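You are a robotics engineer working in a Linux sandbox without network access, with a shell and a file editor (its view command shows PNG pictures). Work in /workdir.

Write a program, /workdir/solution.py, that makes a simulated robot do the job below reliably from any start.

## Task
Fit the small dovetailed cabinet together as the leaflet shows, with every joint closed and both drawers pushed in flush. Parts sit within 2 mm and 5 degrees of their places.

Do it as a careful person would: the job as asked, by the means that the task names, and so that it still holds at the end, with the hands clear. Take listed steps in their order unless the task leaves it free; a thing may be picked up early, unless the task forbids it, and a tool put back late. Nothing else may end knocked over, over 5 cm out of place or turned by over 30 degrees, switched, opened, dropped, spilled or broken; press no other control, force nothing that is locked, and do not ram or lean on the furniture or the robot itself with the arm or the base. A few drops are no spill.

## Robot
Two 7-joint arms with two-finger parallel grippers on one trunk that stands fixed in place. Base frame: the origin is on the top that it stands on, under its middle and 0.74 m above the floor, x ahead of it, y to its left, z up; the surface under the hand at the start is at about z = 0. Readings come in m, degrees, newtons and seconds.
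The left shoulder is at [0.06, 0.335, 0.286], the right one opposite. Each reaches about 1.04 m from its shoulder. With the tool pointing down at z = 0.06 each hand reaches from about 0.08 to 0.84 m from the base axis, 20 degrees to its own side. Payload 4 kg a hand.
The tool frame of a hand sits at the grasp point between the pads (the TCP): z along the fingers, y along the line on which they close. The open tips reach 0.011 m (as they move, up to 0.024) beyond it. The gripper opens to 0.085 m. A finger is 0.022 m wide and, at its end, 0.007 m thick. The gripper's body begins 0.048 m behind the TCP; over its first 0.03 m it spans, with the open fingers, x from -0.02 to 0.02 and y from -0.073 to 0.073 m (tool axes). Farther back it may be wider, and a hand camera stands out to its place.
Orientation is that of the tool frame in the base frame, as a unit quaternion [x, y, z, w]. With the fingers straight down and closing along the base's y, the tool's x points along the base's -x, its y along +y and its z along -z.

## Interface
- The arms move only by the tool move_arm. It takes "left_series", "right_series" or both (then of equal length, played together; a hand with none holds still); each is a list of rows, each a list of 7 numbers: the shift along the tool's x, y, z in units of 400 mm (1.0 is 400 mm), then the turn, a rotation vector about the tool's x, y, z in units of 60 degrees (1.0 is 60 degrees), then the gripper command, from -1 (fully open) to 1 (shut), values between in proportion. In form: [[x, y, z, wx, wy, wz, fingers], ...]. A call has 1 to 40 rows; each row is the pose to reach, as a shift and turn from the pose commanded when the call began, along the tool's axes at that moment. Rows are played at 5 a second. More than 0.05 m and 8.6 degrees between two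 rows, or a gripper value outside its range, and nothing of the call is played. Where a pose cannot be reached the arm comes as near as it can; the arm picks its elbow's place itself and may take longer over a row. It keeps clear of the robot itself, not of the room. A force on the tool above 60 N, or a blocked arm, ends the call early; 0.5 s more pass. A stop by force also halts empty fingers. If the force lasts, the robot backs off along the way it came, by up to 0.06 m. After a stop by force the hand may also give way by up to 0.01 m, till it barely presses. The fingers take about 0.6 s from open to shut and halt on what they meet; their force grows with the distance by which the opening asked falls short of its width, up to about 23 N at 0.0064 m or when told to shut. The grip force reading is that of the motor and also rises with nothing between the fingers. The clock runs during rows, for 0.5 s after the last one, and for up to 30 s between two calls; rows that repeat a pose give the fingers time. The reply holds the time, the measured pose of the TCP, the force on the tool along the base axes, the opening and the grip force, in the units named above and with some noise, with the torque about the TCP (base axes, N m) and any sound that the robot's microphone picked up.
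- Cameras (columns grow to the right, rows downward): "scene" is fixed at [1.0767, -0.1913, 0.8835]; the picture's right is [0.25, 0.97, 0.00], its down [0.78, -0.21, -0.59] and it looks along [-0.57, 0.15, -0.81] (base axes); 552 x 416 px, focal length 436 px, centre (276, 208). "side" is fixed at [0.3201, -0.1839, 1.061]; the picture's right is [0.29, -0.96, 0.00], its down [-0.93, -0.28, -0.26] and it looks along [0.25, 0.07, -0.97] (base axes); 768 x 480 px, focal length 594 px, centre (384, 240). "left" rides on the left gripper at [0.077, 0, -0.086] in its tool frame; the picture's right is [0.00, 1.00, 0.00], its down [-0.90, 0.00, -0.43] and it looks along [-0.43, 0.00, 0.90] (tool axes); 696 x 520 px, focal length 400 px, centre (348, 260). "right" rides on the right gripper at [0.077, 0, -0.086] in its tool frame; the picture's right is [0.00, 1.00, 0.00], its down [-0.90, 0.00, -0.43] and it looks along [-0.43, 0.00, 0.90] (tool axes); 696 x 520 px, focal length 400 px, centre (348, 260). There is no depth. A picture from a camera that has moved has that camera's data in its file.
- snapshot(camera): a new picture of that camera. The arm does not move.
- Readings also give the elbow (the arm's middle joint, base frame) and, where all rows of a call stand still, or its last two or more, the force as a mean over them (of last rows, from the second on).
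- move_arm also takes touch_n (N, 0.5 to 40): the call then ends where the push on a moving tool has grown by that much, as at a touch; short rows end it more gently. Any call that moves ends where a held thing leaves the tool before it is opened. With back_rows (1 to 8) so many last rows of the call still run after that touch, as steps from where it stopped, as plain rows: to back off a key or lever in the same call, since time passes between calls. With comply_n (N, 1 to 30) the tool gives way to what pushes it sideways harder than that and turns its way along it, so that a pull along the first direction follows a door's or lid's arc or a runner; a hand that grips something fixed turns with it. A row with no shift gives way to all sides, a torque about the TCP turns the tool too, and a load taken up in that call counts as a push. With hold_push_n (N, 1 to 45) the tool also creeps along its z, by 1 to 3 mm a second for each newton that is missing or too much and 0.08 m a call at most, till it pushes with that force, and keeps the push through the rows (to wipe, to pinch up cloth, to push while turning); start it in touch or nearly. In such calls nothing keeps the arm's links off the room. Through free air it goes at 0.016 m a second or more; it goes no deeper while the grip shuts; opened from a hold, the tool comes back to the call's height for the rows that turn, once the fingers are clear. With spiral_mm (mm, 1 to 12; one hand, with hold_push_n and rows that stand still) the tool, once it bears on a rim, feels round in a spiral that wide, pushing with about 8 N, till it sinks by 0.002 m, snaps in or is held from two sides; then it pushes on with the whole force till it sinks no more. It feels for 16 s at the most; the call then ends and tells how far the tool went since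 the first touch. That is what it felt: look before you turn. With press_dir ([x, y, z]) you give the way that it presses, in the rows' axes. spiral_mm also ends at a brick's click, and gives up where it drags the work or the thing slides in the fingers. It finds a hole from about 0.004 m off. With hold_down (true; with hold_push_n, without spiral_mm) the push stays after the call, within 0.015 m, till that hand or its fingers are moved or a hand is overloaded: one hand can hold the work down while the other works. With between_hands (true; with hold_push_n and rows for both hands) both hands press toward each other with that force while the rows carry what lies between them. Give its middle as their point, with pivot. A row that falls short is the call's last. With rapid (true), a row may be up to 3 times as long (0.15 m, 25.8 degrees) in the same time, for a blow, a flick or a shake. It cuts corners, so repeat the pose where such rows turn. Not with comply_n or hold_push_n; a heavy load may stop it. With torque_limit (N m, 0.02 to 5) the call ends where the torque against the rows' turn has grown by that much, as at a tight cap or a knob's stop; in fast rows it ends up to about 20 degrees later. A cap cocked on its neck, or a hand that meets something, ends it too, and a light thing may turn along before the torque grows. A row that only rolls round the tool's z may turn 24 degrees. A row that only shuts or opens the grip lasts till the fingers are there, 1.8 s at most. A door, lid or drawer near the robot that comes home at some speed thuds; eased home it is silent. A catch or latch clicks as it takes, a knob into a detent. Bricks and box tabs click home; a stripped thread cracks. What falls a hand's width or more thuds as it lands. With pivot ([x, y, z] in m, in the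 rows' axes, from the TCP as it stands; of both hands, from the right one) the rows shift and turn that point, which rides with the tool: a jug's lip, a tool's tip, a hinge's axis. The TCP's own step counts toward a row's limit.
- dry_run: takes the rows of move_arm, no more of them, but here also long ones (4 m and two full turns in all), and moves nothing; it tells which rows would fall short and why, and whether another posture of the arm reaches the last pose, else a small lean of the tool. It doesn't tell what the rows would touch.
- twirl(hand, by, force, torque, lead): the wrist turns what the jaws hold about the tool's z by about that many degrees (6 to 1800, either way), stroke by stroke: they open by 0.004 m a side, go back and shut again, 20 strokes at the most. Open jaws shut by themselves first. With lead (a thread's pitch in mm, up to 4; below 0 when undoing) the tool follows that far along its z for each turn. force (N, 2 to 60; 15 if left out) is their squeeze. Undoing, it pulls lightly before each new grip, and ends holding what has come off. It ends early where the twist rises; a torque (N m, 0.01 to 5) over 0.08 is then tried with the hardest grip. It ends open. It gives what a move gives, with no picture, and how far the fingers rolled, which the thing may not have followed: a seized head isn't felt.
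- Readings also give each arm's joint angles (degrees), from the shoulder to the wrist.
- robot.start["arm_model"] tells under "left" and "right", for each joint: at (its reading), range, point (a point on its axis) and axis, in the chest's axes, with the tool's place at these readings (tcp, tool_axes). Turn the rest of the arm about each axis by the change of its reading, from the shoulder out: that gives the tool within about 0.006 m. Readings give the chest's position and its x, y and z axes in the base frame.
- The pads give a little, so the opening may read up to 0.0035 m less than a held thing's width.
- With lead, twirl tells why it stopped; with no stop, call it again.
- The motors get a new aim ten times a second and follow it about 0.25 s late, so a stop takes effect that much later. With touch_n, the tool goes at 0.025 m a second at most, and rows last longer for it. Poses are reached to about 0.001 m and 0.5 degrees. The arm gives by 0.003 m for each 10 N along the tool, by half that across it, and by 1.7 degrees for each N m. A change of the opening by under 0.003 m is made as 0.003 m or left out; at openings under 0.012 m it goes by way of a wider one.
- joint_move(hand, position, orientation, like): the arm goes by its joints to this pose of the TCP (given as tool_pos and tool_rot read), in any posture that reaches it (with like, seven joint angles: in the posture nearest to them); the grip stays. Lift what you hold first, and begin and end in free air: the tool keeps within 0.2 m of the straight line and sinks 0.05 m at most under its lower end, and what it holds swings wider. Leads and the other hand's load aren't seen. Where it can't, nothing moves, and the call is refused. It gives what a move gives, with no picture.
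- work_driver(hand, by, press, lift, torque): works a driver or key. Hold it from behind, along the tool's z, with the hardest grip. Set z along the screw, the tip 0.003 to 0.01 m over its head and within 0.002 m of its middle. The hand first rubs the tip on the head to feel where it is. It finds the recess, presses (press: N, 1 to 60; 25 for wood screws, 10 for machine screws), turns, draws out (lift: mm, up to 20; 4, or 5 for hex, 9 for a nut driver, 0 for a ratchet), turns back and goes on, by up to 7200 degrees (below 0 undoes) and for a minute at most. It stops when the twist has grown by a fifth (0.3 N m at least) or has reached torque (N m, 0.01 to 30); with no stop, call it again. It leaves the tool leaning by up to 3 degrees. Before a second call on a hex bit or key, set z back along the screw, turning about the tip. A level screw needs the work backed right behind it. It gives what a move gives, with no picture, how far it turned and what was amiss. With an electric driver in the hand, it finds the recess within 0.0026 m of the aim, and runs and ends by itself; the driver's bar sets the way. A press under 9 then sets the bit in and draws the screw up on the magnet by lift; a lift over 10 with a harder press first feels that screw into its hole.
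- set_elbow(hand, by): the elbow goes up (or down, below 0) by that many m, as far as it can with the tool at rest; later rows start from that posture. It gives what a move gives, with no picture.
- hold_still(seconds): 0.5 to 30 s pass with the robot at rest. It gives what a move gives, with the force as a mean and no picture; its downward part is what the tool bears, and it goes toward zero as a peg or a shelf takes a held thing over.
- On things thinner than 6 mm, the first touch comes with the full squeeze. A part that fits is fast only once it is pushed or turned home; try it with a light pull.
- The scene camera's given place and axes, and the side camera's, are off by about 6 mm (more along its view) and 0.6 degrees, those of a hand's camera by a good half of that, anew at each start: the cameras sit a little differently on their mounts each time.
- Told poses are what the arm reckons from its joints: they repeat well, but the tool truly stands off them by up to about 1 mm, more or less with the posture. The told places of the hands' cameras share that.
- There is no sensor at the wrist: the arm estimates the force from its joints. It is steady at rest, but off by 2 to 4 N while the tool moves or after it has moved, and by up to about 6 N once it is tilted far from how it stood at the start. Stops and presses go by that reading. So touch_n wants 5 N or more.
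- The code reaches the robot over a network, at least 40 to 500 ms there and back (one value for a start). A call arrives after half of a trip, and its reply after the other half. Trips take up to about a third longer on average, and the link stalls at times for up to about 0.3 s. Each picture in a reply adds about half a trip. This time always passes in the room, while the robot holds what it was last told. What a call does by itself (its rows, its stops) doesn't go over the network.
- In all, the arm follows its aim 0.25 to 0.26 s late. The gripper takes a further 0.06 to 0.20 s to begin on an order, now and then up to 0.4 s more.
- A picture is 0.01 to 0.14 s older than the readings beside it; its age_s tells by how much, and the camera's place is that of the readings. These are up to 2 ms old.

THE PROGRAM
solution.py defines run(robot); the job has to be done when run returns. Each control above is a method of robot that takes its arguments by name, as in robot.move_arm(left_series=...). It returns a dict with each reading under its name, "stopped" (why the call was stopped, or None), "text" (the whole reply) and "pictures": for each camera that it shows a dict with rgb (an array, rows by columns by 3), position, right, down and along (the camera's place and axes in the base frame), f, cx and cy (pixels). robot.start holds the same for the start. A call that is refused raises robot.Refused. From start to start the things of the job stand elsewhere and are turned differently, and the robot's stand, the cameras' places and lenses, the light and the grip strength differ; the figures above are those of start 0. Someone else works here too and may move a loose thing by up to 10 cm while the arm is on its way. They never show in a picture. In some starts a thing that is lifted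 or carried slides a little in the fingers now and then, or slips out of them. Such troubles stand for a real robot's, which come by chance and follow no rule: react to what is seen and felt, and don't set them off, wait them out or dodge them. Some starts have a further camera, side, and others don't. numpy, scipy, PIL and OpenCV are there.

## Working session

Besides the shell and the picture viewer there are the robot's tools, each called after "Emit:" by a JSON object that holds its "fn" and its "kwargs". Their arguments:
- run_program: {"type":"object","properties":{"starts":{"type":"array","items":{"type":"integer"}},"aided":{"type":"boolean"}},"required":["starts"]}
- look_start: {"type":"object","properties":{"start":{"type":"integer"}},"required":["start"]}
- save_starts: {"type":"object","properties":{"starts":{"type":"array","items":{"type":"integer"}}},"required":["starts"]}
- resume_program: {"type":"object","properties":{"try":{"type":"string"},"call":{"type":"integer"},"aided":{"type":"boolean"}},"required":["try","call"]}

Start 0 reads:
clock: 0.0
left_tool_pos: [0.4325, 0.1557, 0.3064]
left_tool_rot: [0.0, 1.0, 0.0, 0.0]
left_force: [0.0, 0.0, 0.0]
left_torque: [0.0, 0.0, 0.0]
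left_width: 0.0852
left_grip_force: 0.0
left_joint angles: [-1.1, 18.1, -35.5, 88.6, 10.7, 76.8, 144.5]
left_elbow: [0.1869, 0.339, 0.687]
right_tool_pos: [0.4319, -0.1578, 0.2508]
right_tool_rot: [0.002, 1.0, 0.001, -0.002]
right_force: [0.0, 0.0, 0.0]
right_torque: [0.0, 0.0, 0.0]
right_width: 0.0852
right_grip_force: 0.1
right_joint angles: [-5.1, 22.1, -41.2, 95.9, 15.4, 67.9, 139.9]
right_elbow: [0.213, -0.3509, 0.6769]
chest position: [-0.0001, 0.0001, 0.2859]
chest axes: [[1.0, -0.0002, 0.0], [0.0002, 1.0, 0.0], [0.0, 0.0, 1.0]]
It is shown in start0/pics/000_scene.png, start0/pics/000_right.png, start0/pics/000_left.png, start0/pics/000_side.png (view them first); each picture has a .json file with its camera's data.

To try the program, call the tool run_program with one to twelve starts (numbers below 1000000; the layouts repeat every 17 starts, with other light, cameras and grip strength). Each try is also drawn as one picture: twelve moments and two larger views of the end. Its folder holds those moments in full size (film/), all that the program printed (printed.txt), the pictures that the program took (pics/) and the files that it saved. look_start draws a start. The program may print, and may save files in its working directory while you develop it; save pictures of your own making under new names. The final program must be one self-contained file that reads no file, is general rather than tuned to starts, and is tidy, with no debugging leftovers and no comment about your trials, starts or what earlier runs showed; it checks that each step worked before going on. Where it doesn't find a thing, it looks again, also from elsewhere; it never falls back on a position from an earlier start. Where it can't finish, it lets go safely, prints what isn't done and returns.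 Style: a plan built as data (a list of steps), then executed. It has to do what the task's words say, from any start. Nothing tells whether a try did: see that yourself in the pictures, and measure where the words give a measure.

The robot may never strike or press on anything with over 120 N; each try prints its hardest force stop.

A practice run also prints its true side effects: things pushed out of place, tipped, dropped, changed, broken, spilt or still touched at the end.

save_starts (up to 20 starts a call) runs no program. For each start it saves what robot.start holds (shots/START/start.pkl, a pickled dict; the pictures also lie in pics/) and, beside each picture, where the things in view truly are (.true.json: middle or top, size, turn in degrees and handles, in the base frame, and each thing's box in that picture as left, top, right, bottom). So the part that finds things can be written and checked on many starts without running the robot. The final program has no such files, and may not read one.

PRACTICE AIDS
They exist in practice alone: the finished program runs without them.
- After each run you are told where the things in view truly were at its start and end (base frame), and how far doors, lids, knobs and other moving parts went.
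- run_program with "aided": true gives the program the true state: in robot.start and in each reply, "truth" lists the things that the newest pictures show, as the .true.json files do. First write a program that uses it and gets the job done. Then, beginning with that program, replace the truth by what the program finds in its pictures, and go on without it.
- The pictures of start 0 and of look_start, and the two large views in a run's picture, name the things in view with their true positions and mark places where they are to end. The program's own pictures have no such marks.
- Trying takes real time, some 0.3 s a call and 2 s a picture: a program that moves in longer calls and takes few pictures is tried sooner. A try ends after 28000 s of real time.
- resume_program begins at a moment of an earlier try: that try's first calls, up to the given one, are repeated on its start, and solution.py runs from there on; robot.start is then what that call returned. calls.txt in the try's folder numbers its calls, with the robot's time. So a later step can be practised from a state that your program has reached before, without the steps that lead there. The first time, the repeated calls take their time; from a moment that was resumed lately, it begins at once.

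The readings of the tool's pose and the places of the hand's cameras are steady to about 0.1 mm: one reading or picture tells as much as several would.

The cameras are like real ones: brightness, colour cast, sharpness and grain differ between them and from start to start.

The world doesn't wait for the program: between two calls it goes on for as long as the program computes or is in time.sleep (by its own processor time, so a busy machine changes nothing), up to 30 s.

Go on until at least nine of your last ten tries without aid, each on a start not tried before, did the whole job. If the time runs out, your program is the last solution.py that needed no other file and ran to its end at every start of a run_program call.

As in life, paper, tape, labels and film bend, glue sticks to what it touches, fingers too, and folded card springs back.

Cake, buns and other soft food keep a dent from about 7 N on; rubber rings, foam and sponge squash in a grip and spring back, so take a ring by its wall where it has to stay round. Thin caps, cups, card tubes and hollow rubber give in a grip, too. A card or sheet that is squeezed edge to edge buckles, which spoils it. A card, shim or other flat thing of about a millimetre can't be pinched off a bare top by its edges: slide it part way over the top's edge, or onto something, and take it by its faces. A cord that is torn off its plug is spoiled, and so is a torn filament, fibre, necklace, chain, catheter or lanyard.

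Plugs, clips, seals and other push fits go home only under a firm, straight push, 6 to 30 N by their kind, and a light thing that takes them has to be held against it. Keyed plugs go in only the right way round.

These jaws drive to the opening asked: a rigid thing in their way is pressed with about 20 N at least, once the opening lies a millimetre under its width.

```bash
cd /workdir; ls -laR . | head -50; for f in start0/pics/*.json; do echo $f; cat $f; echo; done; nproc; free -g; python3 -V
```

```text
.:
total 16
drwxr-xr-x  4 agent agent 4096 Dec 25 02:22 .
drwxr-xr-x 22 root  root  4096 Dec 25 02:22 ..
drwxr-xr-x  2 agent agent 4096 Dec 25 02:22 pics
drwxr-xr-x  3 agent agent 4096 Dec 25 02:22 start0

./pics:
total 8
drwxr-xr-x 2 agent agent 4096 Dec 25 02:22 .
drwxr-xr-x 4 agent agent 4096 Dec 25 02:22 ..

./start0:
total 12
drwxr-xr-x 3 agent agent 4096 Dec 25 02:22 .
drwxr-xr-x 4 agent agent 4096 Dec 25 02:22 ..
drwxr-xr-x 2 agent agent 4096 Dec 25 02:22 pics

./start0/pics:
total 1816
drwxr-xr-x 2 agent agent   4096 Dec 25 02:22 .
drwxr-xr-x 3 agent agent   4096 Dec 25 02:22 ..
-rw-r--r-- 1 agent agent    191 Jan  1  1970 000_left.json
-rw-r--r-- 1 agent agent 545562 Jan  1  1970 000_left.png
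-rw-r--r-- 1 agent agent    196 Jan  1  1970 000_right.json
-rw-r--r-- 1 agent agent 522520 Jan  1  1970 000_right.png
-rw-r--r-- 1 agent agent    197 Jan  1  1970 000_scene.json
-rw-r--r-- 1 agent agent 289310 Jan  1  1970 000_scene.png
-rw-r--r-- 1 agent agent    196 Jan  1  1970 000_side.json
-rw-r--r-- 1 agent agent 470779 Jan  1  1970 000_side.png
start0/pics/000_left.json
{"position": [0.356, 0.1549, 0.3937], "right": [-0.0004, 1.0, -0.0001], "down": [0.9029, 0.0004, 0.43], "along": [0.43, 0.0001, -0.9029], "f": 400.5, "cx": 348.0, "cy": 260.0, "age_s": 0.043}
start0/pics/000_right.json
{"position": [0.3556, -0.1571, 0.3364], "right": [0.0028, 1.0, 0.0015], "down": [0.9038, -0.0033, 0.4279], "along": [0.4279, 0.0002, -0.9038], "f": 400.5, "cx": 348.0, "cy": 260.0, "age_s": 0.014}
start0/pics/000_scene.json
{"position": [1.0767, -0.1913, 0.8835], "right": [0.2539, 0.9672, 0.0], "down": [0.7836, -0.2057, -0.5862], "along": [-0.567, 0.1488, -0.8102], "f": 436.1, "cx": 276.0, "cy": 208.0, "age_s": 0.038}
start0/pics/000_side.json
{"position": [0.3201, -0.1839, 1.061], "right": [0.2861, -0.9582, 0.0], "down": [-0.9252, -0.2763, -0.26], "along": [0.2491, 0.0744, -0.9656], "f": 593.6, "cx": 384.0, "cy": 240.0, "age_s": 0.047}
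2
               total        used        free      shared  buff/cache   available
Mem:               3           0           3           0           0           3
Swap:              0           0           0
Python 3.13.15
```

View /workdir/start0/pics/000_scene.png

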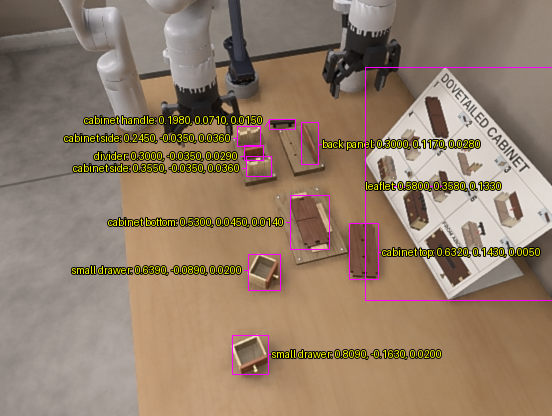

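View /workdir/start0/pics/000_right.png

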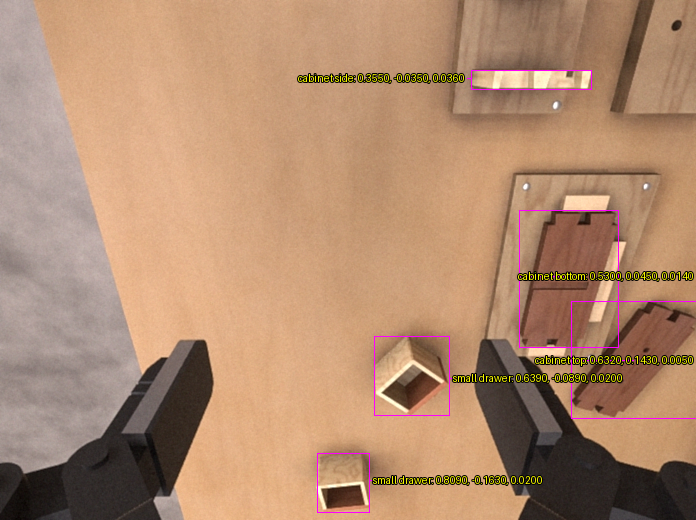

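View /workdir/start0/pics/000_left.png

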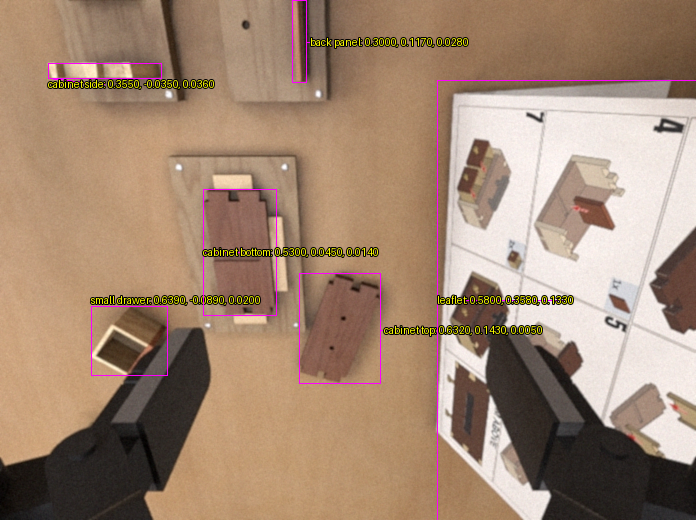

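View /workdir/start0/pics/000_side.png

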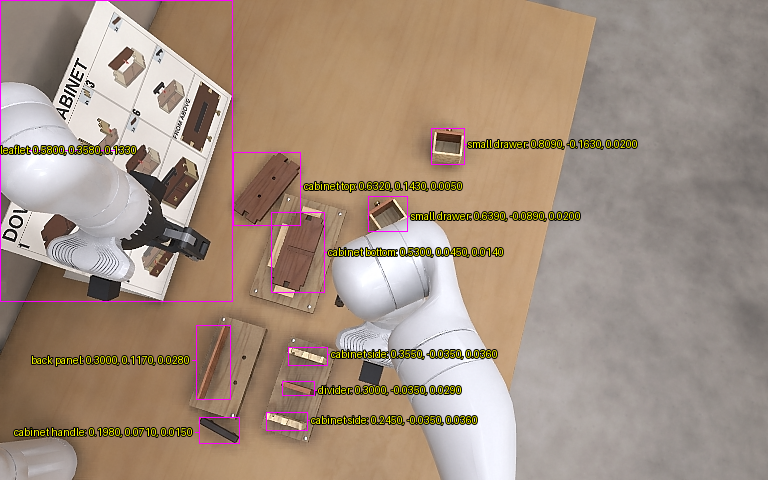

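Emit:
{"fn": "save_starts", "kwargs": {"starts": [0,1,2,3,4,5,6,7,8,9,10,11,12,13,14,15,16]}}

```text
shots/0: start.pkl, pics/000_scene.true.json, pics/000_right.true.json, pics/000_left.true.json, pics/000_side.true.json
shots/1: start.pkl, pics/000_scene.true.json, pics/000_right.true.json, pics/000_left.true.json, pics/000_side.true.json
shots/2: start.pkl, pics/000_scene.true.json, pics/000_right.true.json, pics/000_left.true.json, pics/000_side.true.json
shots/3: start.pkl, pics/000_scene.true.json, pics/000_right.true.json, pics/000_left.true.json, pics/000_side.true.json
shots/4: start.pkl, pics/000_scene.true.json, pics/000_right.true.json, pics/000_left.true.json, pics/000_side.true.json
shots/5: start.pkl, pics/000_scene.true.json, pics/000_right.true.json, pics/000_left.true.json, pics/000_side.true.json
shots/6: start.pkl, pics/000_scene.true.json, pics/000_right.true.json, pics/000_left.true.json, pics/000_side.true.json
shots/7: start.pkl, pics/000_scene.true.json, pics/000_right.true.json, pics/000_left.true.json, pics/000_side.true.json
shots/8: start.pkl, pics/000_scene.true.json, pics/000_right.true.json, pics/000_left.true.json, pics/000_side.true.json
shots/9: start.pkl, pics/000_scene.true.json, pics/000_right.true.json, pics/000_left.true.json, pics/000_side.true.json
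shots/10: start.pkl, pics/000_scene.true.json, pics/000_right.true.json, pics/000_left.true.json, pics/000_side.true.json
shots/11: start.pkl, pics/000_scene.true.json, pics/000_right.true.json, pics/000_left.true.json, pics/000_side.true.json
shots/12: start.pkl, pics/000_scene.true.json, pics/000_right.true.json, pics/000_left.true.json, pics/000_side.true.json
shots/13: start.pkl, pics/000_scene.true.json, pics/000_right.true.json, pics/000_left.true.json, pics/000_side.true.json
shots/14: start.pkl, pics/000_scene.true.json, pics/000_right.true.json, pics/000_left.true.json, pics/000_side.true.json
shots/15: start.pkl, pics/000_scene.true.json, pics/000_right.true.json, pics/000_left.true.json, pics/000_side.true.json
shots/16: start.pkl, pics/000_scene.true.json, pics/000_right.true.json, pics/000_left.true.json, pics/000_side.true.json
```

```bash
cd /workdir; ls shots/0 shots/0/pics; cat shots/0/pics/000_scene.true.json; echo; python3 -c "
import pickle
d=pickle.load(open('shots/0/start.pkl','rb'))
for k,v in d.items():
    if k=='pictures':
        for c,p in v.items(): print(c,{a:(b if a!='rgb' else b.shape) for a,b in p.items()})
    else: print(k,v)
"; python3 -c "import cv2,scipy,numpy;print(cv2.__version__,scipy.__version__,numpy.__version__)"; pip list 2>/dev/null
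```

```text
shots/0:
pics
start.pkl

shots/0/pics:
000_left.json
000_left.png
000_left.true.json
000_right.json
000_right.png
000_right.true.json
000_scene.json
000_scene.png
000_scene.true.json
000_side.json
000_side.png
000_side.true.json
{"time_s": 0.0, "things": [{"name": "cabinet top", "centre": [0.632, 0.143, 0.005], "size": [0.14, 0.06, 0.01], "yaw": 161.0, "tilt": 0, "foot_top_z": [0.0, 0.01], "box": [349, 223, 378, 279]}, {"name": "cabinet side", "centre": [0.245, -0.035, 0.036], "size": [0.01, 0.06, 0.059], "yaw": 180.0, "tilt": 180, "foot_top_z": [0.006, 0.065], "box": [237, 126, 260, 146]}, {"name": "small drawer", "centre": [0.639, -0.089, 0.02], "size": [0.055, 0.062, 0.039], "yaw": 141.0, "tilt": 0, "foot_top_z": [0.0, 0.039], "box": [248, 254, 280, 290]}, {"name": "cabinet side", "centre": [0.355, -0.035, 0.036], "size": [0.01, 0.06, 0.059], "yaw": 0.0, "tilt": 0, "foot_top_z": [0.006, 0.065], "box": [246, 156, 271, 176]}, {"name": "small drawer", "centre": [0.809, -0.163, 0.02], "size": [0.055, 0.062, 0.039], "yaw": 99.0, "tilt": 0, "foot_top_z": [0.0, 0.039], "box": [232, 335, 268, 374]}, {"name": "divider", "centre": [0.3, -0.035, 0.029], "size": [0.008, 0.049, 0.046], "yaw": 0.0, "tilt": 0, "foot_top_z": [0.006, 0.052], "box": [244, 145, 263, 160]}, {"name": "back panel", "centre": [0.3, 0.117, 0.028], "size": [0.127, 0.004, 0.04], "yaw": 0.0, "tilt": 0, "foot_top_z": [0.008, 0.048], "box": [301, 122, 318, 164]}, {"name": "cabinet handle", "centre": [0.198, 0.071, 0.015], "size": [0.072, 0.012, 0.029], "yaw": -100.0, "tilt": 0, "foot_top_z": [0.0, 0.029], "box": [269, 119, 295, 129]}, {"name": "cabinet bottom", "centre": [0.53, 0.045, 0.014], "size": [0.14, 0.06, 0.01], "yaw": 0.0, "tilt": 0, "foot_top_z": [0.009, 0.019], "box": [290, 195, 329, 249]},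 {"name": "leaflet", "centre": [0.58, 0.358, 0.133], "size": [0.42, 0.193, 0.265], "yaw": 3.0, "tilt": 0, "foot_top_z": [0.0, 0.265], "box": [365, 67, 552, 300]}]}
stopped None
text clock: 0.0
left_tool_pos: [0.4325, 0.1557, 0.3064]
left_tool_rot: [0.0, 1.0, 0.0, 0.0]
left_force: [0.0, 0.0, 0.0]
left_torque: [0.0, 0.0, 0.0]
left_width: 0.0852
left_grip_force: 0.0
left_joint angles: [-1.1, 18.1, -35.5, 88.6, 10.7, 76.8, 144.5]
left_elbow: [0.1869, 0.339, 0.687]
right_tool_pos: [0.4319, -0.1578, 0.2508]
right_tool_rot: [0.002, 1.0, 0.001, -0.002]
right_force: [0.0, 0.0, 0.0]
right_torque: [0.0, 0.0, 0.0]
right_width: 0.0852
right_grip_force: 0.1
right_joint angles: [-5.1, 22.1, -41.2, 95.9, 15.4, 67.9, 139.9]
right_elbow: [0.213, -0.3509, 0.6769]
chest position: [-0.0001, 0.0001, 0.2859]
chest axes: [[1.0, -0.0002, 0.0], [0.0002, 1.0, 0.0], [0.0, 0.0, 1.0]]
clock 0.0
left_tool_pos [0.4325, 0.1557, 0.3064]
left_tool_rot [0.0, 1.0, 0.0, 0.0]
left_force [0.0, 0.0, 0.0]
left_torque [0.0, 0.0, 0.0]
left_width 0.0852
left_grip_force 0.0
left_joint angles [-1.1, 18.1, -35.5, 88.6, 10.7, 76.8, 144.5]
left_elbow [0.1869, 0.339, 0.687]
right_tool_pos [0.4319, -0.1578, 0.2508]
right_tool_rot [0.002, 1.0, 0.001, -0.002]
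right_force [0.0, 0.0, 0.0]
right_torque [0.0, 0.0, 0.0]
right_width 0.0852
right_grip_force 0.1
right_joint angles [-5.1, 22.1, -41.2, 95.9, 15.4, 67.9, 139.9]
right_elbow [0.213, -0.3509, 0.6769]
chest position [-0.0001, 0.0001, 0.2859]
chest axes [[1.0, -0.0002, 0.0], [0.0002, 1.0, 0.0], [0.0, 0.0, 1.0]]
scene {'position': array([ 1.0767, -0.1913,  0.8835]), 'right': array([0.2539, 0.9672, 0.    ]), 'down': array([ 0.7836, -0.2057, -0.5862]), 'along': array([-0.567 ,  0.1488, -0.8102]), 'f': 436.1, 'cx': 276.0, 'cy': 208.0, 'age_s': 0.038, 'rgb': (416, 552, 3)}
right {'position': array([ 0.3556, -0.1571,  0.3364]), 'right': array([0.0028, 1.    , 0.0015]), 'down': array([ 0.9038, -0.0033,  0.4279]), 'along': array([ 4.279e-01,  2.000e-04, -9.038e-01]), 'f': 400.5, 'cx': 348.0, 'cy': 260.0, 'age_s': 0.014, 'rgb': (520, 696, 3)}
left {'position': array([0.356 , 0.1549, 0.3937]), 'right': array([-4.e-04,  1.e+00, -1.e-04]), 'down': array([9.029e-01, 4.000e-04, 4.300e-01]), 'along': array([ 4.300e-01,  1.000e-04, -9.029e-01]), 'f': 400.5, 'cx': 348.0, 'cy': 260.0, 'age_s': 0.043, 'rgb': (520, 696, 3)}
side {'position': array([ 0.3201, -0.1839,  1.061 ]), 'right': array([ 0.2861, -0.9582,  0.    ]), 'down': array([-0.9252, -0.2763, -0.26  ]), 'along': array([ 0.2491,  0.0744, -0.9656]), 'f': 593.6, 'cx': 384.0, 'cy': 240.0, 'age_s': 0.047, 'rgb': (480, 768, 3)}
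arm_model {'left': {'at': [-1.13, 18.11, -35.51, 88.58, 10.67, 76.76, 144.53], 'range': [[-175.0, 175.0], [-126.0, 126.0], [-175.0, 175.0], [2.0, 145.0], [-175.0, 175.0], [-117.0, 117.0], [-175.0, 175.0]], 'point': [[0.06, 0.33, -0.1283], [0.0599, 0.3354, 0.0], [0.1251, 0.343, 0.2], [0.1871, 0.3391, 0.4011], [0.3489, 0.216, 0.3544], [0.4327, 0.156, 0.3301], [0.4325, 0.1559, 0.1627]], 'axis': [[0.0, 0.0, -1.0], [-0.0197, 0.9998, 0.0], [0.3107, 0.0061, 0.9505], [0.5358, 0.8248, -0.1805], [0.7925, -0.5651, -0.2294], [0.5805, 0.8143, -0.0002], [-0.0004, 0.0, -1.0]], 'slides': [False, False, False, False, False, False, False], 'tcp': [0.4325, 0.1559, 0.0206], 'tool_axes': [[-1.0, 0.0002, 0.0004], [0.0002, 1.0, 0.0], [-0.0004, 0.0, -1.0]]}, 'right': {'at': [-5.05, 22.12, -41.21, 95.9, 15.35, 67.9, 139.89], 'range': [[-175.0, 175.0], [-126.0, 126.0], [-175.0, 175.0], [2.0, 145.0], [-175.0, 175.0], [-117.0, 117.0], [-175.0, 175.0]], 'point': [[0.06, -0.33, -0.1283], [0.0595, -0.3354, 0.0], [0.1379, -0.3487, 0.1949], [0.2133, -0.3505, 0.3914], [0.3578, -0.2214, 0.3144], [0.4329, -0.1582, 0.2744], [0.4323, -0.1578, 0.107]], 'axis': [[0.0, 0.0, 1.0], [0.0881, 0.9961, 0.0], [-0.3751, 0.0332, -0.9264], [-0.5416, 0.8032, 0.2481], [-0.7097, -0.5951, 0.3771], [-0.6416, 0.767, 0.003], [0.0026, -0.0016, 1.0]], 'slides': [False, False, False, False, False, False, False], 'tcp': [0.4319, -0.1576, -0.0351], 'tool_axes': [[-1.0, 0.0034, 0.0026], [0.0034, 1.0, 0.0016], [-0.0026, 0.0016, -1.0]]}}
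4.12.0 1.16.1 2.3.5
```

```bash
cd /workdir; python3 -c "
from PIL import Image
import glob
W=Image.new('RGB',(552*4,416*3))
for i in range(12):
    W.paste(Image.open(f'shots/{i}/pics/000_scene.png'),((i%4)*552,(i//4)*416))
W.save('/tmp/m1.png')
W=Image.new('RGB',(552*3,416*2))
for i in range(12,17):
    W.paste(Image.open(f'shots/{i}/pics/000_scene.png'),(((i-12)%3)*552,((i-12)//3)*416))
W.save('/tmp/m2.png')
"
```

```text
(no output)
```

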